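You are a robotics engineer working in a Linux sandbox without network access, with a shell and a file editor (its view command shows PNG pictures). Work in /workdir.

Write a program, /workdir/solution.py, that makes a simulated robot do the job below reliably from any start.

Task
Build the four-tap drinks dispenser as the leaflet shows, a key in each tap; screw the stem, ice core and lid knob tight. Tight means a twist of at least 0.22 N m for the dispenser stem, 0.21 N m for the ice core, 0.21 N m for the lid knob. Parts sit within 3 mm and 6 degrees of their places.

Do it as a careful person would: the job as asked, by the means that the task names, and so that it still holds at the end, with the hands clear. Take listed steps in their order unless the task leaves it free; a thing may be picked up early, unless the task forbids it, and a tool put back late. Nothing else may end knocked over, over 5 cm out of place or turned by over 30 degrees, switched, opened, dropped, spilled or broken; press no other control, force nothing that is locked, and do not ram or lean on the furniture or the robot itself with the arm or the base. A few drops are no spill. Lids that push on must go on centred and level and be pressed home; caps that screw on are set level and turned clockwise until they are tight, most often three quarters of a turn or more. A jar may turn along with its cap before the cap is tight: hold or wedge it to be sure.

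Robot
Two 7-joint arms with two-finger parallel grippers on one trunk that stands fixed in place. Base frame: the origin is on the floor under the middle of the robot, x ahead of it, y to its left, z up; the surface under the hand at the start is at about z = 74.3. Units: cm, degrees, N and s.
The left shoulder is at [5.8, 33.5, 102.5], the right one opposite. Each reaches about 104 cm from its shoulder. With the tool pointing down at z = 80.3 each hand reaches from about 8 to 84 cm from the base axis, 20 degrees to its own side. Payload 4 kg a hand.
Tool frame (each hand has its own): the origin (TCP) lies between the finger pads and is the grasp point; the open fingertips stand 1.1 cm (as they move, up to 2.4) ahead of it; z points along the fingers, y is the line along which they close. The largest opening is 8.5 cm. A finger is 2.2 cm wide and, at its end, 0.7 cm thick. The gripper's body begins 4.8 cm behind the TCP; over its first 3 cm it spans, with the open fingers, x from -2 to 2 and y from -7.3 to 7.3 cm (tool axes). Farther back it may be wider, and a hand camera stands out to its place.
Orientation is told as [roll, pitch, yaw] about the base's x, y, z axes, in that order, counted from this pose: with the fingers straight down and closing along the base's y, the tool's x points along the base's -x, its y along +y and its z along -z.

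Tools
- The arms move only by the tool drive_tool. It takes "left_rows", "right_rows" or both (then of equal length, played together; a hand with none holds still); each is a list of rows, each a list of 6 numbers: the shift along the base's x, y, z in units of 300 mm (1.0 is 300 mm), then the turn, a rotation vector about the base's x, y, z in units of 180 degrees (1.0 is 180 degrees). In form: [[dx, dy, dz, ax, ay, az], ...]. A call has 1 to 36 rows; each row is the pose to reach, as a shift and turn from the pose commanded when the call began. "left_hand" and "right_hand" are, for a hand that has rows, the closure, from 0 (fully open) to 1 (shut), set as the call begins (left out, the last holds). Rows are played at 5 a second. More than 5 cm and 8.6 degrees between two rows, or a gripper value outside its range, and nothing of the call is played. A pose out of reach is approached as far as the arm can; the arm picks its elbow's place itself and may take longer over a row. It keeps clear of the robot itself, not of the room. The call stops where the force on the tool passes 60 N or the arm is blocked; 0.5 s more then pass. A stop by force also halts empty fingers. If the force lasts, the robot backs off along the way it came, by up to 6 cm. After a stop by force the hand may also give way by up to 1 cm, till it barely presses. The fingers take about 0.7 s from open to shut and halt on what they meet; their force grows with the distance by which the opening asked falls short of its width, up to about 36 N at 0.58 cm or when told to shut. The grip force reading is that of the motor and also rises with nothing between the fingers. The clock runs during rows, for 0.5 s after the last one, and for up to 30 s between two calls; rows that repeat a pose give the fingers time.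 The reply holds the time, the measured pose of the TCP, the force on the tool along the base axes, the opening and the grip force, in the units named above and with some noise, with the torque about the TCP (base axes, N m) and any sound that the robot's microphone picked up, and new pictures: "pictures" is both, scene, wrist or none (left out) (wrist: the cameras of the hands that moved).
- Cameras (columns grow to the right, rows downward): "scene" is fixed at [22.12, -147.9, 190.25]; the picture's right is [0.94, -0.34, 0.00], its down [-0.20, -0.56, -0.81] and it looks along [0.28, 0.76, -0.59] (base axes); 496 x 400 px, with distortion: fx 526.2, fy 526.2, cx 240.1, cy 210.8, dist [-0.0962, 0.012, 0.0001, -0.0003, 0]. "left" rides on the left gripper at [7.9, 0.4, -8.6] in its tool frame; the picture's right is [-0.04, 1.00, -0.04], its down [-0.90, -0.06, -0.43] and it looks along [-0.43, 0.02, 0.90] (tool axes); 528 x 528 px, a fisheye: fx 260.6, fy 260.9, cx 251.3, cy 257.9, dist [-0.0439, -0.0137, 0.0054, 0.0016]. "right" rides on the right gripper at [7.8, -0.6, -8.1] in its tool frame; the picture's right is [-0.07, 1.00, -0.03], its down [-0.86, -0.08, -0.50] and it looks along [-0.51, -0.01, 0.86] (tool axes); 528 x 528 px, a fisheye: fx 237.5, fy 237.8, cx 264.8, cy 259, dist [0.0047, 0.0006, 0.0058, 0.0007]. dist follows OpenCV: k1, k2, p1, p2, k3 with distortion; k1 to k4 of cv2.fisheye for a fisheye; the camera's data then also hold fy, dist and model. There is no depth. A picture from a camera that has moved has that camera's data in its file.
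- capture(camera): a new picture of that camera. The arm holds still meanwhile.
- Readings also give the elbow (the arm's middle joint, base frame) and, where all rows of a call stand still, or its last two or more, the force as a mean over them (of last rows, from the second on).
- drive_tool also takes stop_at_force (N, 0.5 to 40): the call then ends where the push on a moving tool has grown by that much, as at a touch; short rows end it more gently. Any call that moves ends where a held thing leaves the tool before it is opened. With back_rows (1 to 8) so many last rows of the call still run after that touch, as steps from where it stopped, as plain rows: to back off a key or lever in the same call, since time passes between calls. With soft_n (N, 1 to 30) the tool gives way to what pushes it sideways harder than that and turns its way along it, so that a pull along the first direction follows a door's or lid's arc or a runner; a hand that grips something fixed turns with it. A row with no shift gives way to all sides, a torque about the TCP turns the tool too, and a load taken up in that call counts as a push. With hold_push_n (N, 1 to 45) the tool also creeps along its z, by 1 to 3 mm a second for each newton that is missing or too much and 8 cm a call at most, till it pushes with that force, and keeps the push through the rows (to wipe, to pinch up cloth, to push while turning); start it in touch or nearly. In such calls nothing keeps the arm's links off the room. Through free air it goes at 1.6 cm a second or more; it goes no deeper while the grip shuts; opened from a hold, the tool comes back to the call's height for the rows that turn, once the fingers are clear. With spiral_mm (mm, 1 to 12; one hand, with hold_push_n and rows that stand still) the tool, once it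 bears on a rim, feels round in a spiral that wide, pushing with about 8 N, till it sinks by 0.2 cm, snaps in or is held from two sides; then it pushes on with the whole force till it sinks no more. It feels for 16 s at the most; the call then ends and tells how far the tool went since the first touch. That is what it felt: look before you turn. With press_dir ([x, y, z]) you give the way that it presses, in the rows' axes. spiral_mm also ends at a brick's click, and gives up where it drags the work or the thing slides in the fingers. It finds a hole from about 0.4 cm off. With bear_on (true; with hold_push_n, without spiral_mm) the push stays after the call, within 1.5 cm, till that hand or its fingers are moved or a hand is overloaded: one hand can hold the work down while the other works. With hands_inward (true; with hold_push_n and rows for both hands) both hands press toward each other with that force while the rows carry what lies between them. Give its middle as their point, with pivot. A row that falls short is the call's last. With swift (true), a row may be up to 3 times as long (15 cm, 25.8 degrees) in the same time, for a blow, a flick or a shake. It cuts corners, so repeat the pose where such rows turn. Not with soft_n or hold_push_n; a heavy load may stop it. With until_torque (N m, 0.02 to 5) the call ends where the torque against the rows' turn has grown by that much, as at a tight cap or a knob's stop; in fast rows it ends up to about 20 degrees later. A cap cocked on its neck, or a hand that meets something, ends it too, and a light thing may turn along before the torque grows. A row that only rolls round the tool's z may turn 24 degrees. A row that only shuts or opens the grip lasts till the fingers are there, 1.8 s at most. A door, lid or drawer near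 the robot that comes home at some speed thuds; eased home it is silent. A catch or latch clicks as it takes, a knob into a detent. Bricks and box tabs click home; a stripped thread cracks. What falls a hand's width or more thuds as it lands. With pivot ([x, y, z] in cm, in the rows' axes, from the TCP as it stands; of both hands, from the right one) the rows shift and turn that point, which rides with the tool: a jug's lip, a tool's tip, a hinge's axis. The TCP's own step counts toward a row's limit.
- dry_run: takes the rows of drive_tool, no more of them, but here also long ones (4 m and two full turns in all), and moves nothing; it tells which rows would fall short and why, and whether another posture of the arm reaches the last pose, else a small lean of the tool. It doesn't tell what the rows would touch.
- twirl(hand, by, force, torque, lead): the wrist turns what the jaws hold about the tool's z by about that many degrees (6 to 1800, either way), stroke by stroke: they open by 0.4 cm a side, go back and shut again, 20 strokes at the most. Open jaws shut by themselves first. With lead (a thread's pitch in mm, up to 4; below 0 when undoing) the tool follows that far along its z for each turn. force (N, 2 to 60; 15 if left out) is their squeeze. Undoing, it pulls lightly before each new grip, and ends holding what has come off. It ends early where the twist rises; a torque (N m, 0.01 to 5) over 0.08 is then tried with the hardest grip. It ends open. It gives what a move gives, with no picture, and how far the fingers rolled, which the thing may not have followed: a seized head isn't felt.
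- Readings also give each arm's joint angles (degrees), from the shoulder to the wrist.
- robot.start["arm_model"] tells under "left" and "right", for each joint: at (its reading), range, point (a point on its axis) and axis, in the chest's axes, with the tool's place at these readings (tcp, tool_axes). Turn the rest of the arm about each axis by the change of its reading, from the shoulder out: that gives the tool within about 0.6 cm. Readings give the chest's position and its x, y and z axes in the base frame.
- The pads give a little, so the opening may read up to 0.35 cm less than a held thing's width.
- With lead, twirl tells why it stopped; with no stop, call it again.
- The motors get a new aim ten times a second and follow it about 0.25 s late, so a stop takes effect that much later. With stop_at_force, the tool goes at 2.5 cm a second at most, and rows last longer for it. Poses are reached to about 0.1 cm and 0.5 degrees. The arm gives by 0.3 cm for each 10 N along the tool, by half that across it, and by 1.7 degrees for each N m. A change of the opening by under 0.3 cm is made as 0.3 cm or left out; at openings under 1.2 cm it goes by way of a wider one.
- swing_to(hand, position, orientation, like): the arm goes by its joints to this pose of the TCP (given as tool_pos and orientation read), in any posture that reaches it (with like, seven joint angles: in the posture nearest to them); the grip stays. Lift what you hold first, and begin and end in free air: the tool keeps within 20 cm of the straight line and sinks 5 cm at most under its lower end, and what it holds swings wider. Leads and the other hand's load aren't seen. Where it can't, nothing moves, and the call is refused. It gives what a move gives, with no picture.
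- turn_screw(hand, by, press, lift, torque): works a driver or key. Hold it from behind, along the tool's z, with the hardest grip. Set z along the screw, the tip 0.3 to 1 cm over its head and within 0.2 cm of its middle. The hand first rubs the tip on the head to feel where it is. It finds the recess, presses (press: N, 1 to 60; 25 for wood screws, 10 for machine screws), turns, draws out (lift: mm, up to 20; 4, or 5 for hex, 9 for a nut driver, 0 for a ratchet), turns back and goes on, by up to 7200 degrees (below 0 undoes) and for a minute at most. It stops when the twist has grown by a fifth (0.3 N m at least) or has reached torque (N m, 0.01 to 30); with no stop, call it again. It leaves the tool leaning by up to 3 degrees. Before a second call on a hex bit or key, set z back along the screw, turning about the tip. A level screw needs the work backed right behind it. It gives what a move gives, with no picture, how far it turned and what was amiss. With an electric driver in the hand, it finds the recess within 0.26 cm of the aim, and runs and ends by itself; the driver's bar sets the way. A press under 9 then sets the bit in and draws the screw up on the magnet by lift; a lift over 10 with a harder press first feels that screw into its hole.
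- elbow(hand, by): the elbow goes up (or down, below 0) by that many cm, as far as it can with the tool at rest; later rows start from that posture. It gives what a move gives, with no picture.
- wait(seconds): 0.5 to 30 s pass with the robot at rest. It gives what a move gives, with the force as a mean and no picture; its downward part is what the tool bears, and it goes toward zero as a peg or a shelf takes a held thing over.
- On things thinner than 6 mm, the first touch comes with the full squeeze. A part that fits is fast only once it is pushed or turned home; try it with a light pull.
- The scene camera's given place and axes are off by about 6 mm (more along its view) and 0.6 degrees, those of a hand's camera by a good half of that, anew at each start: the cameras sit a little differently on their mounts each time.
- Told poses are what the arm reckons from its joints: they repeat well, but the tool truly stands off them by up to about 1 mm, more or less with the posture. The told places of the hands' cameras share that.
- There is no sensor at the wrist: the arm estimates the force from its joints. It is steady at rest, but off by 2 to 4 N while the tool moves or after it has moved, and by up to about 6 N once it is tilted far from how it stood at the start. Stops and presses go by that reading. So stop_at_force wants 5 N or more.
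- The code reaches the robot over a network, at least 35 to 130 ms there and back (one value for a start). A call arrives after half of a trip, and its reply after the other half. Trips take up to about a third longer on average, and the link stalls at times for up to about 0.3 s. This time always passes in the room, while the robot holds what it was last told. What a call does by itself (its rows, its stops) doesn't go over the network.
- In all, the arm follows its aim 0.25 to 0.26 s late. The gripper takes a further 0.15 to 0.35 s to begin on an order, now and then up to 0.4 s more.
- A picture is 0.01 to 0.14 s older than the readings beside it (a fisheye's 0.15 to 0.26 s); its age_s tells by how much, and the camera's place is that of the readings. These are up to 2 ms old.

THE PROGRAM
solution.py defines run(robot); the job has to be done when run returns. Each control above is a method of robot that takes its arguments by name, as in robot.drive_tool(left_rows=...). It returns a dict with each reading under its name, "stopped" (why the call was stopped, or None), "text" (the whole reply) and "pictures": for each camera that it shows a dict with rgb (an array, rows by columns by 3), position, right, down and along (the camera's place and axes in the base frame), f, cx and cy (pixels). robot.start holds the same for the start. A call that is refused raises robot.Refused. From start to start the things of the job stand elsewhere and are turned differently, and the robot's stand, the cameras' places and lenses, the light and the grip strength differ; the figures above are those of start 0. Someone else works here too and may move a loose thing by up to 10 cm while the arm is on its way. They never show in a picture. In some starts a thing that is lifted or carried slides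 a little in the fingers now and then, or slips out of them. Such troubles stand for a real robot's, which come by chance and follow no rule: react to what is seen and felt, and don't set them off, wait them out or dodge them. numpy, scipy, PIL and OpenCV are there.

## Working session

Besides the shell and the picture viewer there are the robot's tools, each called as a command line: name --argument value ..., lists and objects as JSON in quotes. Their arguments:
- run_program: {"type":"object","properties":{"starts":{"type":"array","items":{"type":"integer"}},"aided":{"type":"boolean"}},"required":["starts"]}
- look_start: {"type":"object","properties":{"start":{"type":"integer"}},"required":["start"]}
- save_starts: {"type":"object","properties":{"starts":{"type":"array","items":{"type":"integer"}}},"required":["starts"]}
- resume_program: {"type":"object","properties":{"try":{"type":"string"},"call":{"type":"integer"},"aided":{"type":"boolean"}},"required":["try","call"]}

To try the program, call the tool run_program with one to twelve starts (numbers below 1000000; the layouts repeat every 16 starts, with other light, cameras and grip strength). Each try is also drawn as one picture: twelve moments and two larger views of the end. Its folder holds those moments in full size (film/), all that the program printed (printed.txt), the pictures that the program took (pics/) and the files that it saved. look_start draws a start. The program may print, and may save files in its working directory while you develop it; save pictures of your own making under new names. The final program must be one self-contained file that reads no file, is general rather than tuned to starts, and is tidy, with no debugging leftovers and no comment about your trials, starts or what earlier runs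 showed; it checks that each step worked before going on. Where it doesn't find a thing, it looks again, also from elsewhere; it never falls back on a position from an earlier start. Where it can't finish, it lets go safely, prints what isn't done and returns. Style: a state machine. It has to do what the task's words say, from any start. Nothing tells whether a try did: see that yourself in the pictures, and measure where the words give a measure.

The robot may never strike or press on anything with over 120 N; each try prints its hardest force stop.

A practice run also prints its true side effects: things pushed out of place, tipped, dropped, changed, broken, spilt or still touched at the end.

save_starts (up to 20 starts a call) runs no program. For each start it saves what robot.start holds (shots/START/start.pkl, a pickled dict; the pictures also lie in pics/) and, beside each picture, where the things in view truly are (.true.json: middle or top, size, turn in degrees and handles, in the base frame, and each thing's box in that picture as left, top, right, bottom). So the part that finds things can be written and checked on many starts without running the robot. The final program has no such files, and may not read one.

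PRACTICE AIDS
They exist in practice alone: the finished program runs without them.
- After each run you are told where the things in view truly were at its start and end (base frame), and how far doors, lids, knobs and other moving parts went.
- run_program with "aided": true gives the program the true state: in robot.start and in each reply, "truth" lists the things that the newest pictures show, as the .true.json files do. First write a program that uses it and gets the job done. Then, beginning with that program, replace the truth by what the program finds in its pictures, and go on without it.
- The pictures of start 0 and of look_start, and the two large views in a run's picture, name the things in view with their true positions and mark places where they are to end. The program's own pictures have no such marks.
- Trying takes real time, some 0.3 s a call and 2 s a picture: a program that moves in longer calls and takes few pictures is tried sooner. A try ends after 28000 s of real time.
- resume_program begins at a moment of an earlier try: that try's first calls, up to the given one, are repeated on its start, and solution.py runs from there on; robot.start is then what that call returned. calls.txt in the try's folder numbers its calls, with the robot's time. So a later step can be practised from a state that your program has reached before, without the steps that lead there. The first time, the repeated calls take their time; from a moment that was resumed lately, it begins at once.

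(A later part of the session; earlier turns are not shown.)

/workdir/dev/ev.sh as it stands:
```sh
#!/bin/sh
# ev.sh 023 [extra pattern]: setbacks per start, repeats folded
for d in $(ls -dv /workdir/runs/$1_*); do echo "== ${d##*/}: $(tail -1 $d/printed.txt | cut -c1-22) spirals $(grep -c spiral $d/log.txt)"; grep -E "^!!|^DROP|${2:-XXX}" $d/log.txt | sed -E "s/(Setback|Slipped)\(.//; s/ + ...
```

run_program --starts '[64,66,68,70,73,75,77,79]' --aided true

```text
start 64: the program ran to its end; ended at 2113 s after 536 calls; force stops 0; side effects: none; picture: runs/051_start64/film.png
truly, at the start (base frame, cm): dispenser foot middle [71.3, -7.8, 77.0], turned -114.0 degrees; drip pan middle [75.3, -27.5, 75.1], turned -90.0 degrees; drip grid middle [73.2, 10.8, 75.4], turned -111.0 degrees; tap ring middle [68.2, 26.7, 76.1], turned -47.0 degrees; tap key middle [55.8, -26.0, 76.5], turned -32.0 degrees; tap key middle [56.0, -30.2, 76.5], turned -13.0 degrees; tap key middle [56.1, -34.5, 76.5], turned -8.0 degrees; tap key middle [56.2, -38.8, 76.5], turned -117.0 degrees; rubber seal middle [58.3, -7.2, 75.7], turned 108.0 degrees; glass globe middle [85.3, 32.3, 78.3], turned -62.0 degrees; strainer ring middle [67.7, -49.6, 75.1], turned -69.0 degrees; dispenser lid middle [80.6, -48.7, 76.2], turned -85.0 degrees; dispenser stem middle [55.2, 10.4, 80.1], turned -95.0 degrees; ice core middle [62.8, -38.5, 80.3], turned -95.0 degrees; lid knob middle [61.7, -29.6, 75.8], turned -93.0 degrees; seal rest middle [58.3, -7.2, 74.9], turned -85.0 degrees
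truly, at the end (base frame, cm): dispenser foot middle [56.0, -61.0, 77.0], turned -153.0 degrees; drip pan middle [56.1, -61.0, 76.6], turned -125.0 degrees; drip grid middle [56.0, -61.0, 77.2], turned -154.0 degrees; tap ring middle [56.0, -61.0, 85.7], turned -121.0 degrees; tap key middle [50.2, -57.4, 87.6], turned -121.0 degrees; tap key middle [59.5, -55.1, 87.6], turned -37.0 degrees; tap key middle [52.5, -66.8, 87.6], turned -33.0 degrees; tap key middle [61.9, -61.1, 79.0], turned -105.0 degrees; rubber seal middle [56.0, -61.0, 87.8], turned 43.0 degrees; glass globe middle [56.0, -61.1, 92.0], turned -168.0 degrees; strainer ring middle [67.7, -49.6, 75.1], turned -69.0 degrees; dispenser lid middle [80.6, -48.7, 76.2], turned -85.0 degrees; dispenser stem middle [56.0, -61.0, 84.1], turned -20.0 degrees; ice core middle [56.0, -61.0, 94.4], turned -18.0 degrees; lid knob middle [61.7, -29.6, 75.8], turned -93.0 degrees
Not done: key, strainer, lid, knob

start 66: the program ran to its end; ended at 1714 s after 425 calls; force stops 0; side effects: none; picture: runs/051_start66/film.png
truly, at the start (base frame, cm): dispenser foot middle [70.6, -26.4, 76.7], turned -80.0 degrees; drip pan middle [83.8, -6.2, 74.8], turned -98.0 degrees; drip grid middle [70.2, -45.9, 75.1], turned -101.0 degrees; tap ring middle [72.3, 6.8, 75.8], turned -49.0 degrees; tap key middle [53.8, -40.1, 76.2], turned 64.0 degrees; tap key middle [53.0, -44.2, 76.2], turned 19.0 degrees; tap key middle [52.2, -48.3, 76.2], turned -17.0 degrees; tap key middle [51.4, -52.4, 76.2], turned -10.0 degrees; rubber seal middle [54.9, -15.7, 75.3], turned 103.0 degrees; glass globe middle [86.3, 10.3, 78.0], turned -87.0 degrees; strainer ring middle [57.9, -65.6, 74.8],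 turned -94.0 degrees; dispenser lid middle [72.0, -67.2, 75.8], turned -126.0 degrees; dispenser stem middle [68.1, -11.0, 79.7], turned -121.0 degrees; ice core middle [57.1, -48.7, 79.9], turned -76.0 degrees; lid knob middle [50.8, -32.0, 75.5], turned -114.0 degrees; key block middle [52.6, -46.2, 74.9], turned -101.0 degrees
truly, at the end (base frame, cm): drip pan middle [66.1, -26.9, 76.3], turned -114.0 degrees; drip grid middle [66.0, -26.9, 76.9], turned -92.0 degrees; tap ring middle [66.1, -27.0, 85.2], turned -116.0 degrees; tap key middle [71.8, -25.3, 78.6], turned 106.0 degrees; tap key middle [60.1, -24.0, 87.1], turned 64.0 degrees; tap key middle [63.2, -33.0, 87.1], turned -26.0 degrees; tap key middle [69.1, -21.0, 87.1], turned -25.0 degrees; rubber seal middle [66.1, -26.9, 87.2], turned 79.0 degrees; glass globe middle [66.1, -27.0, 91.4], turned -109.0 degrees; strainer ring middle [57.9, -65.6, 74.8], turned -94.0 degrees; dispenser lid middle [72.0, -67.2, 75.8], turned -126.0 degrees; dispenser stem middle [66.1, -26.9, 83.7], turned -118.0 degrees; ice core middle [66.1, -26.9, 93.8], turned -102.0 degrees; lid knob middle [50.8, -32.0, 75.5], turned -114.0 degrees; key block middle [52.6, -46.2, 74.9], turned -101.0 degrees
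Not done: key, strainer, lid, knob

start 68: the program ran to its end; ended at 1207 s after 358 calls; force stops 0; side effects: none; picture: runs/051_start68/film.png
truly, at the start (base frame, cm): dispenser foot middle [74.2, -16.2, 77.3], turned -76.0 degrees; drip pan middle [87.4, 4.6, 75.3], turned -88.0 degrees; drip grid middle [66.7, 21.2, 75.7], turned -94.0 degrees; tap ring middle [74.4, -32.5, 76.4], turned -57.0 degrees; tap key middle [53.9, -22.1, 76.8], turned 174.0 degrees; tap key middle [54.4, -26.5, 76.8], turned -87.0 degrees; tap key middle [54.9, -30.9, 76.8], turned 76.0 degrees; tap key middle [55.5, -35.3, 76.8], turned -109.0 degrees; rubber seal middle [55.8, -0.1, 75.8], turned 50.0 degrees; glass globe middle [90.6, 26.2, 78.7], turned -91.0 degrees; strainer ring middle [63.1, -48.1, 75.3], turned -85.0 degrees; dispenser lid middle [77.9, -47.6, 76.4], turned -72.0 degrees; dispenser stem middle [63.7, -0.4, 80.5], turned -100.0 degrees; ice core middle [63.4, -37.9, 80.7], turned -94.0 degrees; lid knob middle [61.1, -25.4, 76.1], turned -43.0 degrees; key block middle [54.7, -28.7, 75.4], turned -83.0 degrees
truly, at the end (base frame, cm): dispenser foot middle [54.1, -62.1, 77.3], turned -136.0 degrees; drip pan middle [54.0, -62.1, 76.9], turned -87.0 degrees; drip grid middle [54.2, -62.0, 77.6], turned -136.0 degrees; tap ring middle [54.0, -62.1, 86.4], turned -72.0 degrees; tap key middle [47.3, -64.3, 88.3], turned 107.0 degrees; tap key middle [60.8, -59.9, 88.3], turned 108.0 degrees; tap key middle [57.7, -63.8, 78.3], turned -119.0 degrees; tap key middle [51.9, -55.4, 88.3], turned -163.0 degrees; rubber seal middle [54.0, -62.1, 88.5], turned -23.0 degrees; glass globe middle [54.1, -62.1, 92.9], turned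 167.0 degrees; strainer ring middle [63.1, -48.1, 75.3], turned -85.0 degrees; dispenser lid middle [77.9, -47.6, 76.4], turned -72.0 degrees; dispenser stem middle [54.1, -62.1, 84.7], turned 134.0 degrees; ice core middle [54.1, -62.1, 95.4], turned 118.0 degrees; lid knob middle [61.1, -25.4, 76.1], turned -43.0 degrees
Not done: key, strainer, lid, knob

start 70: the program ran to its end; ended at 1442 s after 401 calls; force stops 0; side effects: none; picture: runs/051_start70/film.png
truly, at the start (base frame, cm): dispenser foot middle [66.3, -27.9, 76.8], turned -64.0 degrees; drip pan middle [84.1, -6.9, 74.9], turned -109.0 degrees; drip grid middle [69.3, -48.7, 75.2], turned -86.0 degrees; tap ring middle [71.7, 9.1, 75.9], turned -48.0 degrees; tap key middle [54.0, -34.9, 76.3], turned -80.0 degrees; tap key middle [53.1, -39.0, 76.3], turned -136.0 degrees; tap key middle [52.1, -43.2, 76.3], turned -78.0 degrees; tap key middle [51.2, -47.3, 76.3], turned -49.0 degrees; rubber seal middle [69.6, -15.0, 75.5], turned -106.0 degrees; glass globe middle [90.9, 8.9, 78.1], turned -75.0 degrees; strainer ring middle [56.6, -59.4, 74.9], turned -81.0 degrees; dispenser lid middle [69.3, -64.2, 75.9], turned -85.0 degrees; dispenser stem middle [65.7, -4.3, 79.8], turned -109.0 degrees; ice core middle [57.8, -49.1, 80.0], turned -106.0 degrees; lid knob middle [59.4, -44.6, 75.6], turned -134.0 degrees; key block middle [52.6, -41.1, 75.0], turned -103.0 degrees
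truly, at the end (base frame, cm): drip pan middle [66.4, -27.8, 76.4], turned -110.0 degrees; drip grid middle [66.4, -28.0, 77.0], turned -61.0 degrees; tap ring middle [66.4, -28.0, 85.3], turned -75.0 degrees; tap key middle [60.0, -29.7, 87.2], turned -76.0 degrees; tap key middle [64.4, -34.0, 78.7], turned -151.0 degrees; tap key middle [72.9, -26.1, 87.2], turned -77.0 degrees; tap key middle [64.7, -21.5, 87.2], turned 14.0 degrees; rubber seal middle [66.4, -28.0, 87.4], turned -124.0 degrees; glass globe middle [66.4, -28.0, 91.6], turned -111.0 degrees; strainer ring middle [56.6, -59.4, 74.9], turned -81.0 degrees; dispenser lid middle [69.3, -64.2, 75.9], turned -85.0 degrees; dispenser stem middle [66.4, -27.9, 83.8], turned 76.0 degrees; ice core middle [66.4, -27.9, 93.9], turned 62.0 degrees; lid knob middle [59.4, -44.6, 75.6], turned -134.0 degrees; key block middle [52.6, -41.1, 75.0], turned -103.0 degrees
Not done: key, strainer, lid, knob

start 73: the program ran to its end; ended at 1883 s after 481 calls; force stops 0; side effects: none; picture: runs/051_start73/film.png
truly, at the start (base frame, cm): dispenser foot middle [74.4, -22.0, 77.3], turned -91.0 degrees; drip pan middle [82.2, 2.7, 75.2], turned -69.0 degrees; drip grid middle [71.3, -60.8, 75.6], turned -101.0 degrees; tap ring middle [67.9, 13.9, 76.3], turned -52.0 degrees; tap key middle [51.1, -31.7, 76.7], turned 82.0 degrees; tap key middle [50.2, -36.1, 76.7], turned 3.0 degrees; tap key middle [49.2, -40.5, 76.7], turned -153.0 degrees; tap key middle [48.3, -44.8, 76.7], turned 175.0 degrees; rubber seal middle [60.2, -15.6, 75.8], turned 65.0 degrees; glass globe middle [84.9, 23.0, 78.7], turned -84.0 degrees; strainer ring middle [55.7, -57.4, 75.2], turned -145.0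 degrees; dispenser lid middle [68.8, -40.9, 76.4], turned -108.0 degrees; dispenser stem middle [65.3, -1.1, 80.4], turned -108.0 degrees; ice core middle [55.1, -48.7, 80.6], turned -94.0 degrees; lid knob middle [50.7, -26.0, 76.0], turned -57.0 degrees; seal rest middle [60.2, -15.3, 75.0], turned -102.0 degrees
truly, at the end (base frame, cm): drip pan middle [65.1, -28.9, 76.8], turned -99.0 degrees; drip grid middle [65.2, -28.9, 77.5], turned -77.0 degrees; tap ring middle [65.1, -29.0, 86.3], turned -128.0 degrees; tap key middle [70.7, -33.3, 88.3], turned 53.0 degrees; tap key middle [54.3, -34.5, 75.3], turned -7.0 degrees; tap key middle [59.6, -24.7, 88.3], turned -127.0 degrees; tap key middle [69.4, -23.4, 88.3], turned 143.0 degrees; rubber seal middle [65.1, -28.9, 88.4], turned 34.0 degrees; glass globe middle [65.2, -29.0, 92.9], turned -127.0 degrees; strainer ring middle [55.7, -57.4, 75.2], turned -145.0 degrees; dispenser lid middle [76.7, -45.9, 76.4], turned -113.0 degrees; dispenser stem middle [65.1, -29.0, 84.7], turned 98.0 degrees; ice core middle [65.1, -29.0, 95.3], turned 112.0 degrees; lid knob middle [53.4, -18.1, 76.0], turned -55.0 degrees; key block middle [49.7, -38.3, 75.3], turned -102.0 degrees
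Not done: key, strainer, lid, knob

start 75: the program ran to its end; ended at 1025 s after 328 calls; force stops 0; side effects: none; picture: runs/051_start75/film.png
truly, at the start (base frame, cm): dispenser foot middle [70.2, -11.1, 77.1], turned -98.0 degrees; drip pan middle [75.9, -31.0, 75.2], turned -84.0 degrees; drip grid middle [74.1, 4.7, 75.5], turned -112.0 degrees; tap ring middle [67.3, 27.8, 76.2], turned -15.0 degrees; tap key middle [50.4, -28.8, 76.6], turned 171.0 degrees; tap key middle [51.2, -32.9, 76.6], turned -22.0 degrees; tap key middle [52.0, -37.1, 76.6], turned 106.0 degrees; tap key middle [52.8, -41.2, 76.6], turned -135.0 degrees; rubber seal middle [57.6, -7.6, 75.8], turned 114.0 degrees; glass globe middle [90.7, 18.6, 78.4], turned -113.0 degrees; strainer ring middle [63.1, -57.5, 75.2], turned -83.0 degrees; dispenser lid middle [76.0, -47.0, 76.3], turned -79.0 degrees; dispenser stem middle [63.3, -0.5, 80.1], turned -78.0 degrees; ice core middle [60.1, -43.0, 80.3], turned -59.0 degrees; lid knob middle [53.4, -15.6, 75.9], turned -81.0 degrees; key block middle [51.6, -35.0, 75.3], turned -79.0 degrees
truly, at the end (base frame, cm): drip pan middle [64.9, -23.0, 76.7], turned -72.0 degrees; drip grid middle [65.0, -23.0, 77.3], turned -124.0 degrees; tap ring middle [65.0, -23.0, 85.7], turned -16.0 degrees; tap key middle [68.2, -25.1, 78.0], turned -175.0 degrees; tap key middle [71.4, -24.8, 87.6], turned -106.0 degrees; tap key middle [58.5, -21.2, 87.6], turned -105.0 degrees; rubber seal middle [64.9, -23.0, 87.7], turned 97.0 degrees; glass globe middle [64.9, -23.1, 91.9], turned -147.0 degrees; strainer ring middle [63.1, -57.5, 75.2], turned -83.0 degrees; dispenser lid middle [76.0, -47.0, 76.3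], turned -79.0 degrees; dispenser stem middle [64.9, -23.0, 84.1], turned 45.0 degrees; ice core middle [64.9, -23.0, 94.3], turned 56.0 degrees; lid knob middle [53.4, -15.6, 75.9], turned -81.0 degrees
Not done: key, strainer, lid, knob

start 77: the program ran to its end; ended at 1859 s after 508 calls; force stops 0; side effects: none; picture: runs/051_start77/film.png
truly, at the start (base frame, cm): dispenser foot middle [65.3, -27.9, 75.9], turned -84.0 degrees; drip pan middle [80.5, -10.5, 73.8], turned -96.0 degrees; drip grid middle [70.8, -52.1, 74.2], turned -93.0 degrees; tap ring middle [67.1, 7.6, 74.9], turned -39.0 degrees; tap key middle [47.5, -33.3, 75.3], turned 179.0 degrees; tap key middle [47.1, -37.7, 75.3], turned -150.0 degrees; tap key middle [46.7, -42.2, 75.3], turned -115.0 degrees; tap key middle [46.2, -46.7, 75.3], turned -157.0 degrees; rubber seal middle [54.4, -21.0, 74.5], turned 86.0 degrees; glass globe middle [89.7, 6.8, 77.3], turned -107.0 degrees; strainer ring middle [47.2, -57.8, 73.8], turned -92.0 degrees; dispenser lid middle [69.0, -69.4, 75.0], turned -115.0 degrees; dispenser stem middle [60.0, -7.9, 79.1], turned -104.0 degrees; ice core middle [53.0, -49.1, 79.3], turned -102.0 degrees; lid knob middle [56.6, -44.4, 74.6], turned -80.0 degrees; key block middle [46.9, -40.0, 73.9], turned -95.0 degrees
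truly, at the end (base frame, cm): drip pan middle [65.1, -30.9, 75.4], turned -95.0 degrees; drip grid middle [65.2, -30.9, 76.1], turned -75.0 degrees; tap ring middle [65.1, -30.9, 85.0], turned -40.0 degrees; tap key middle [60.6, -36.4, 87.0], turned 141.0 degrees; tap key middle [69.7, -25.4, 87.0], turned 143.0 degrees; tap key middle [70.6, -35.5, 87.0], turned -130.0 degrees; tap key middle [66.6, -26.2, 76.8], turned -93.0 degrees; rubber seal middle [65.0, -30.9, 87.1], turned 128.0 degrees; glass globe middle [65.1, -31.0, 91.6], turned -142.0 degrees; strainer ring middle [47.2, -57.8, 73.8], turned -92.0 degrees; dispenser lid middle [69.0, -69.4, 75.0], turned -115.0 degrees; dispenser stem middle [65.1, -30.9, 83.4], turned 141.0 degrees; ice core middle [65.1, -30.9, 94.1], turned 125.0 degrees; lid knob middle [56.6, -44.4, 74.6], turned -80.0 degrees; key block middle [46.9, -40.0, 73.9], turned -95.0 degrees
Not done: key, strainer, lid, knob

start 79: the program ran to its end; ended at 938 s after 283 calls; force stops 0; side effects: none; picture: runs/051_start79/film.png
truly, at the start (base frame, cm): dispenser foot middle [64.4, -30.3, 76.7], turned -118.0 degrees; drip pan middle [75.1, -7.9, 74.8], turned -101.0 degrees; drip grid middle [67.4, -50.3, 75.2], turned -111.0 degrees; tap ring middle [66.3, 7.5, 75.8], turned -68.0 degrees; tap key middle [46.7, -39.5, 76.2], turned 32.0 degrees; tap key middle [45.9, -43.6, 76.2], turned -111.0 degrees; tap key middle [45.2, -47.7, 76.2], turned 3.0 degrees; tap key middle [44.5, -51.8, 76.2], turned -22.0 degrees; rubber seal middle [56.6, -14.7, 75.4], turned 68.0 degrees; glass globe middle [85.3, 9.9, 78.0], turned -73.0 degrees; strainer ring middle [49.8, -62.5, 74.8], turned -134.0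 degrees; dispenser lid middle [64.2, -67.3, 75.9], turned -115.0 degrees; dispenser stem middle [56.6, -5.1, 79.7], turned -117.0 degrees; ice core middle [51.4, -53.3, 79.9], turned -110.0 degrees; lid knob middle [59.1, -41.0, 75.6], turned -83.0 degrees; key block middle [45.6, -45.6, 74.9], turned -100.0 degrees
truly, at the end (base frame, cm): drip pan middle [65.3, -29.0, 76.3], turned -118.0 degrees; drip grid middle [65.2, -29.0, 76.9], turned -91.0 degrees; tap ring middle [65.1, -29.0, 85.2], turned -112.0 degrees; tap key middle [59.0, -26.6, 87.0], turned 68.0 degrees; tap key middle [72.0, -28.3, 78.1], turned -97.0 degrees; tap key middle [63.3, -23.1, 78.1], turned 11.0 degrees; tap key middle [62.7, -35.2, 87.0], turned -22.0 degrees; rubber seal middle [65.1, -29.0, 87.2], turned 46.0 degrees; glass globe middle [65.2, -29.1, 91.3], turned -97.0 degrees; strainer ring middle [49.8, -62.5, 74.8], turned -134.0 degrees; dispenser lid middle [64.2, -67.3, 75.9], turned -115.0 degrees; dispenser stem middle [65.2, -29.0, 83.6], turned -61.0 degrees; ice core middle [65.2, -29.0, 93.6], turned -40.0 degrees; lid knob middle [59.1, -41.0, 75.6], turned -83.0 degrees; key block middle [45.6, -45.6, 74.9], turned -100.0 degrees
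Not done: key, key, strainer, lid, knob
```

```bash
cd /workdir/dev && ./ev.sh 051 'FOUND.*key m' 90 | head -120
```

```text
== 051_start64: Not done: key, straine spirals 1
!! lower seal: it caught on the way down')
3 !! lower globe: it caught on the way down')
DROP key [(6.4, -6, 4.7, 0)]
 FOUND v[109, 110, 111] key m0.12 lean 104 rise 3.0 err[-0.13 0.45 -0.95] tilt 0
!! approach key: it is not where it was')
 FOUND v[119, 120, 121] key m0.51 lean 0 rise 2.8 err[ 0.07 0.08 -0.14] tilt 0
!! plan key: no hand can get at it')
 FOUND v[122, 123, 124] key m0.19 lean 104 rise 3.0 err[-0.81 -0.03 -0.95] tilt 0
!! plan key: no hand can get at it')
 FOUND v[128, 129, 130] key m0.12 lean 104 rise 3.0 err[-0.12 0.46 -0.95] tilt 0
!! approach key: it is not where it was')
 FOUND v[133, 134, 135] key m0.17 lean 104 rise 3.0 err[-0.87 -0.08 -0.95] tilt 0
!! grasp key: the fingers did not close on it')
 FOUND v[224, 225, 226] key m0.14 lean 104 rise 3.0 err[ 0.17 -0.65 -0.95] tilt 0
!! plan key: no hand can get at it')
 FOUND v[307, 308, 309] key m0.14 lean 104 rise 3.0 err[ 0.25 0.3 -0.95] tilt 0
!! grasp key: the fingers met something')
 FOUND v[315, 316, 317] key m0.14 lean 104 rise 3.0 err[ 0.39 1.54 -0.95] tilt 0
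!! grasp key: the fingers met something')
== 051_start66: Not done: key, straine spirals 0
DROP key [(6.2, 18, 4.7, 0)]
 FOUND v[117, 118, 119] key m0.20 lean 104 rise 2.9 err[-1.18 1.51 -1.06] tilt 0
!! approach key: it is not where it was')
 FOUND v[136, 137, 138] key m0.18 lean 104 rise 2.9 err[-1.18 1.43 -1.06] tilt 0
!! approach key: it is not where it was')
 FOUND v[164, 165, 166] key m0.21 lean 104 rise 2.9 err[-0.4 0.87 -1.06] tilt 0
!! plan key: no hand can get at it')
 FOUND v[170, 171, 172] key m0.13 lean 104 rise 2.9 err[-0.04 0.72 -1.06] tilt 0
!! grasp key: the fingers did not close on it')
 FOUND v[189, 190, 191] key m0.16 lean 104 rise 2.9 err[-1.02 1.5 -1.06] tilt 0
!! approach key: it is not where it was')
 FOUND v[217, 218, 219] key m0.17 lean 104 rise 2.9 err[-0.42 0.93 -1.06] tilt 0
!! plan key: no hand can get at it')
 FOUND v[235, 236, 237] key m0.19 lean 104 rise 2.9 err[-1.06 1.61 -1.06] tilt 0
!! plan key: no hand can get at it')
 FOUND v[247, 248, 249] key m0.13 lean 104 rise 2.9 err[-0.19 -0.24 -1.06] tilt 0
!! plan key: no hand can get at it')
 FOUND v[259, 260, 261] key m0.13 lean 104 rise 2.9 err[ 0.13 -1.26 -1.06] tilt 0
!! plan key: no hand can get at it')
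== 051_start68: Not done: key, straine spirals 2
!! approach drip pan: it is not where it was')
DROP key [(6.7, -54, 4.9, 0)]
 FOUND v[126, 127, 128] key m0.26 lean 104 rise 3.1 err[-4.56 -7.41 -9.88] tilt 0
!! grasp key: the fingers did not close on it')
 FOUND v[134, 135, 136] key m0.15 lean 104 rise 3.1 err[-2.95 -3.78 -9.88] tilt 0
!! plan key: no hand can get at it')
 FOUND v[140, 141, 142] key m0.20 lean 104 rise 3.1 err[-2.99 -3.76 -9.88] tilt 0
!! plan key: no hand can get at it')
 FOUND v[146, 147, 148] key m0.21 lean 104 rise 3.1 err[-2.94 -3.74 -9.88] tilt 0
!! plan key: no hand can get at it')
 FOUND v[152, 153, 154] key m0.24 lean 104 rise 3.1 err[-3.01 -3.8 -9.88] tilt 0
!! plan key: no hand can get at it')
 FOUND v[158, 159, 160] key m0.12 lean 104 rise 3.1 err[-2.95 -3.69 -9.88] tilt 0
!! plan key: no hand can get at it')
 FOUND v[164, 165, 166] key m0.19 lean 104 rise 3.1 err[-3.14 -4.05 -9.88] tilt 0
!! plan key: no hand can get at it')
 FOUND v[170, 171, 172] key m0.15 lean 104 rise 3.1 err[-2.95 -3.77 -9.88] tilt 0
!! plan key: no hand can get at it')
 FOUND v[176, 177, 178] key m0.24 lean 104 rise 3.1 err[-3.06 -3.86 -9.88] tilt 0
!! plan key: no hand can get at it')
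== 051_start70: Not done: key, straine spirals 1
!! lower key: it caught on the way down')
4 !! lower seal: it caught on the way down')
3 !! lower globe: it caught on the way down')
DROP key [(6.3, -109, 4.6, 0)]
 FOUND v[114, 115, 116] key m0.34 lean 104 rise 2.9 err[-0.87 -0.95 -0.89] tilt 0
!! approach key: it is not where it was')
 FOUND v[124, 125, 126] key m0.35 lean 104 rise 2.9 err[-0.74 -1.17 -0.89] tilt 0
!! approach key: it is not where it was')
 FOUND v[134, 135, 136] key m0.33 lean 104 rise 2.9 err[-0.96 -1.08 -0.89] tilt 0
!! approach key: it is not where it was')
 FOUND v[145, 146, 147] key m0.26 lean 104 rise 2.9 err[-0.69 -0.99 -0.89] tilt 0
!! approach key: it is not where it was')
 FOUND v[155, 156, 157] key m0.32 lean 104 rise 2.9 err[-0.64 -1.23 -0.89] tilt 0
!! approach key: it is not where it was')
 FOUND v[165, 166, 167] key m0.23 lean 104 rise 2.9 err[-0.82 -1.03 -0.89] tilt 0
!! approach key: it is not where it was')
 FOUND v[175, 176, 177] key m0.32 lean 104 rise 2.9 err[-0.65 -1.12 -0.89] tilt 0
!! approach key: it is not where it was')
 FOUND v[185, 186, 187] key m0.33 lean 104 rise 2.9 err[-0.78 -1.19 -0.89] tilt 0
!! approach key: it is not where it was')
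 FOUND v[195, 196, 197] key m0.31 lean 104 rise 2.9 err[-0.87 -1.14 -0.89] tilt 0
!! approach key: it is not where it was')
== 051_start73: Not done: key, straine spirals 0
!! aim tap ring: it slipped out of the fingers')
4 !! lower key: it caught on the way down')
2 !! lower seal: it caught on the way down')
!! lower globe: it caught on the way down')
 FOUND v[162, 163, 164] key m0.43 lean 3 rise 0.6 err[-4.48 9.15 1.52] tilt 103
!! grasp key: the fingers did not close on it')
 FOUND v[169, 170, 171] key m0.44 lean 3 rise 0.8 err[-3.78 9.13 1.72] tilt 103
!! approach key: it is not where it was')
== 051_start75: Not done: key, straine spirals 0
!! grasp drip pan: the fingers did not close on it')
4 !! lower seal: it caught on the way down')
DROP key [(6.4, -62, 4.6, 4)]
 FOUND v[109, 110, 111] key m0.21 lean 104 rise 3.0 err[ 0.17 0.74 -0.91] tilt 0
!! grasp key: the fingers did not close on it')
 FOUND v[114, 115, 116] key m0.13 lean 104 rise 3.0 err[ 0.75 -0.83 0.09] tilt 103
!! grasp key: the fingers did not close on it')
 FOUND v[118, 119, 120] key m0.48 lean 104 rise 3.0 err[-0.08 0.11 0.09] tilt 103
!! plan key: no hand can get at it')
 FOUND v[121, 122, 123] key m0.40 lean 104 rise 3.0 err[-0.09 0.28 0.09] tilt 103
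!! plan key: no hand can get at it')
 FOUND v[124, 125, 126] key m0.41 lean 104 rise 3.0 err[-0.07 0.26 0.09] tilt 103
!! plan key: no hand can get at it')
 FOUND v[127, 128, 129] key m0.43 lean 104 rise 3.0 err[-0.09 0.09 0.09] tilt 103
!! plan key: no hand can get at it')
 FOUND v[130, 131, 132] key m0.37 lean 104 rise 3.0 err[-0.03 0.28 0.09] tilt 103
!! plan key: no hand can get at it')
 FOUND v[133, 134, 135] key m0.36 lean 104 rise 3.0 err[-0.09 0.25 0.09] tilt 103
!! plan key: no hand can get at it')
 FOUND v[136, 137, 138] key m0.30 lean 104 rise 3.0 err[-0.07 0.2 0.09] tilt 103
!! plan key: no hand can get at it')
== 051_start77: Not done: key, straine spirals 1
!! grasp drip pan: the fingers did not close on it')
!! lower key: it caught on the way down')
!! lower seal: it caught on the way down')
DROP key [(14.7, 166, 0.9, 103)]
```

```bash
cd /workdir/dev && for s in 73 77 79; do echo == $s; grep -E "^!!|^DROP|KEYS|FOUND|thud|^PLAN (key|ice)" ../runs/051_start$s/log.txt | sed -E "s/(Setback|Slipped)\(.//; s/ +/ /g; s/ t[0-9.]+ (.*)F\[.*heard/ \1 heard/" | cut -c1-110 | uniq -c | sed -E 's/^ +(1 )?//' | head -$([ $s = 73 ] && echo 24 || echo 19) | tail -n +$([ $s = 73 ] && echo 2 || echo 5); done; python t_jolt.py 051 4
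```

```text
== 73
!! aim tap ring: it slipped out of the fingers')
 FOUND v[45, 46, 47] tap ring m0.75 lean 0 rise 0.0 err[-0.12 0.08 -0.07] tilt 0
PLAN key right [ 51.03 -31.72 74.78] -> seat [ 72.03 -30.87 86.29] tilt 20 cost 2.0
PLAN key right [ 50.09 -36.01 74.78] -> seat [ 63.24 -35.88 86.29] tilt 0 cost 1.6
PLAN key right [ 49.18 -40.36 74.78] -> seat [ 58.15 -27. 86.29] tilt 0 cost 1.5
4 !! lower key: it caught on the way down')
PLAN key right [ 48.24 -44.73 74.78] -> seat [ 67.27 -22.23 86.29] tilt 0 cost 1.5
2 !! lower seal: it caught on the way down')
!! lower globe: it caught on the way down')
PLAN ice core right [ 55.06 -48.61 74.37] -> seat [ 65.08 -29.08 89.09] tilt 0 cost 0.7
 KEYS v[99, 100, 101, 102] ring 1.0 -37:13.9/2 53:13.9/16 143:-7.0/-6
 KEYS v[103, 104, 105, 106] ring 1.0 -37:-0.6/1 53:0.7/1 143:-1.0/1
 KEYS v[137, 138, 139, 140] ring 0.9 -37:-0.2/1 53:0.7/1 143:-1.0/1
 FOUND v[162, 163, 164] key m0.43 lean 3 rise 0.6 err[-4.48 9.15 1.52] tilt 103
PLAN key right [ 49.86 -25.43 74.98] -> seat [ 60.72 -34.64 86.29] tilt 45 cost 44.5
!! grasp key: the fingers did not close on it')
 FOUND v[169, 170, 171] key m0.44 lean 3 rise 0.8 err[-3.78 9.13 1.72] tilt 103
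PLAN key right [ 50.45 -25.3 75.18] -> seat [ 60.72 -34.64 86.29] tilt 20 cost 46.2
!! approach key: it is not where it was')
 FOUND v[173, 174, 175] knob m0.77 lean 0 rise 0.0 err[-0.06 0.09 -0.08] tilt 0
 KEYS v[206, 207, 208, 209] ring 0.8 -37:-0.4/1 53:0.9/1 143:0.6/1
 KEYS v[243, 244, 245, 246] ring 0.7 -37:-0.2/1 53:0.9/1 143:-0.4/1
== 77
PLAN key right [ 46.69 -42.18 73.44] -> seat [ 71.3 -34.48 85.06] tilt 10 cost 1.8
PLAN key right [ 46.26 -46.66 73.44] -> seat [ 59.01 -27.19 85.06] tilt 0 cost 1.3
!! lower key: it caught on the way down')
!! lower seal: it caught on the way down')
PLAN ice core right [ 53.01 -49.08 73.02] -> seat [ 65.12 -30.85 87.89] tilt 0 cost 0.3
 KEYS v[87, 88, 89, 90] ring -0.0 51:1.8/2 141:-1.7/-1 -129:4.6/2 -39:-0.8/2
 KEYS v[91, 92, 93, 94] ring -0.0 51:-0.2/2 141:1.2/-1 -129:1.4/0 -39:0.3/2
DROP key [(14.7, 166, 0.9, 103)]
 KEYS v[98, 99, 100, 101] ring 0.0 51:0.3/2 -129:0.8/0 -39:0.6/2
 FOUND v[102, 103, 104] key m0.60 lean 99 rise 0.0 err[ 0.05 0.01 -0.1 ] tilt 103
PLAN key left [ 49.18 -26.91 74.1 ] -> spot [58.03 5.24 74.26] tilt 129 cost 13.5
PLAN key right [58.03 5.22 74.26] -> seat [ 59.55 -26.44 85.06] tilt 64 cost 2.4
8 !! lower key: it caught on the way down')
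PLAN key right [58.09 5.12 74.26] -> seat [ 59.61 -26.1 85.06] tilt 64 cost 2.1
!! lower key: it caught on the way down')
== 79
!! lower seal: it caught on the way down')
PLAN ice core right [ 51.36 -53.37 74.1 ] -> seat [ 65.15 -28.94 87.87] tilt 0 cost 0.2
 c195 r 19 {'hold_push_n': 5 'until_torque': 0.3} [65.26 -28.92 95.98] [0.3 0.2 -112.3]  heard': 'thud thud'}
 KEYS v[83, 84, 85, 86] ring -0.1 158:-35.6/-36 -112:-30.9/-29
 KEYS v[87, 88, 89, 90] ring -0.2 158:-0.0/0 -112:1.2/0
 FOUND v[91, 92, 93] key m0.14 lean 104 rise 2.9 err[-1.38 -0.4 -0.36] tilt 90
PLAN key right [ 63.18 -22.49 78.16] -> spot [ 50.33 -26.45 75.25] tilt 102 cost 19.8
!! grasp key: the fingers met something')
 FOUND v[95, 96, 97] key m0.15 lean 104 rise 2.9 err[-0.14 0.22 -0.36] tilt 90
PLAN key left [ 72.2 -28.64 78.16] -> spot [ 50.33 -24.95 75.25] tilt 53 cost 34.0
!! grasp key: the fingers met something')
 FOUND v[99, 100, 101] key m0.20 lean 104 rise 2.9 err[ 0.47 1.27 -0.36] tilt 90
!! plan key: no hand can get at it')
 FOUND v[102, 103, 104] key m0.14 lean 104 rise 2.9 err[-0.12 0.53 -0.36] tilt 90
!! plan key: no hand can get at it')
051 64 [-7, 7, -6, 1] 30(-0.03) 2(-0.01) 15(-0.01) 0(+0.00)
051 66 [5, 2, 0, 2] 246(-0.10) 246(-0.11) 136(-0.05) 6(+0.00)
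051 68 [-9, 24, 33, 3] 205(-0.11) 0(-0.01) 8(+0.00) 2(-0.01)
051 70 [-3, -9, -6, 1] 246(-0.10) 247(-0.10) 50(-0.04) 2(+0.00)
051 73 [3, -7, 15] 245(-0.13) 245(-0.17) 42(-0.03) 2(-0.01)
051 75 [1, 1, 0, 1] 245(-0.12) 170(-0.07) 7(-0.01) 5(-0.01)
051 77 [0, 0, 0, 0] 244(-0.11) 204(-0.09) 37(-0.02) 1(+0.00)
051 79 [-37, -20] 244(-0.10) 245(-0.10) 81(-0.08) 2(+0.00)
```

```bash
cd /workdir && ls && ls dev dev/src && wc -l dev/src/*.py && cat dev/build.sh
```

```text
__pycache__
dev
pics
runs
shots
solution.py
start0
dev:
base.py
build.sh
cal0.py
cal1.py
ev.sh
exp.py
exp1.py
exp10.py
exp2.py
exp3.py
exp4.py
exp5.py
exp6.py
exp7.py
exp8.py
exp9.py
harness.py
ins.pkl
ins2.pkl
kg.pkl
lab.py
lg.py
mkx.sh
mount0.pkl
resume.py
sol.py
src
src_048
sub.py
t_aim.py
t_ax.py
t_bias.py
t_cal.py
t_col.py
t_core.py
t_end.py
t_find.py
t_gz.py
t_in10.py
t_in11.py
t_in12.py
t_in13.py
t_in9.py
t_ins.py
t_ins2.py
t_ins3.py
t_ins4.py
t_ins5.py
t_ins6.py
t_ins7.py
t_ins8.py
t_j2.py
t_j3.py
t_j4.py
t_jolt.py
t_key.py
t_kg.py
t_kg2.py
t_kg3.py
t_kg4.py
t_kg5.py
t_kn.py
t_ky.py
t_lay.py
t_lid.py
t_lid2.py
t_look.py
t_low.py
t_m.py
t_model.py
t_nud.py
t_off.py
t_ortho.py
t_plan.py
t_row.py
t_sb.py
t_sc.py
t_seal.py
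t_slot.py
t_st2.py
t_stray.py
t_syn.py
t_th.py
t_x.py
t_x9.py
t_z.py
throws.py
tq.py
truth.py
v.py
vw.py
x_lid.py
x_pan.py
x_screw.py
x_seal.py
x_survey.py
xbase.py

dev/src:
10_geometry.py
20_camera.py
30_shapes.py
40_fit.py
45_calibrate.py
50_find.py
60_arms.py
70_plan.py
80_machine.py
   177 dev/src/10_geometry.py
    92 dev/src/20_camera.py
   188 dev/src/30_shapes.py
   212 dev/src/40_fit.py
   106 dev/src/45_calibrate.py
   411 dev/src/50_find.py
   233 dev/src/60_arms.py
   367 dev/src/70_plan.py
   499 dev/src/80_machine.py
  2285 total
#!/bin/sh
# build.sh: dev/sol.py only; build.sh dev ['stem,key' [n]]: solution.py with harness (drops n of these kinds); build.sh final: clean solution.py
cd /workdir && cat dev/src/*.py > dev/sol.py
[ "$1" = dev ] && cat dev/sol.py dev/harness.py > solution.py && echo "_DROPS, _NDROPS = '$2'.split(','), ${3:-99}" >> solution.py
[ "$1" = final ] && cp dev/sol.py solution.py
python -m py_compile dev/sol.py; rm -rf dev/__pycache__
```

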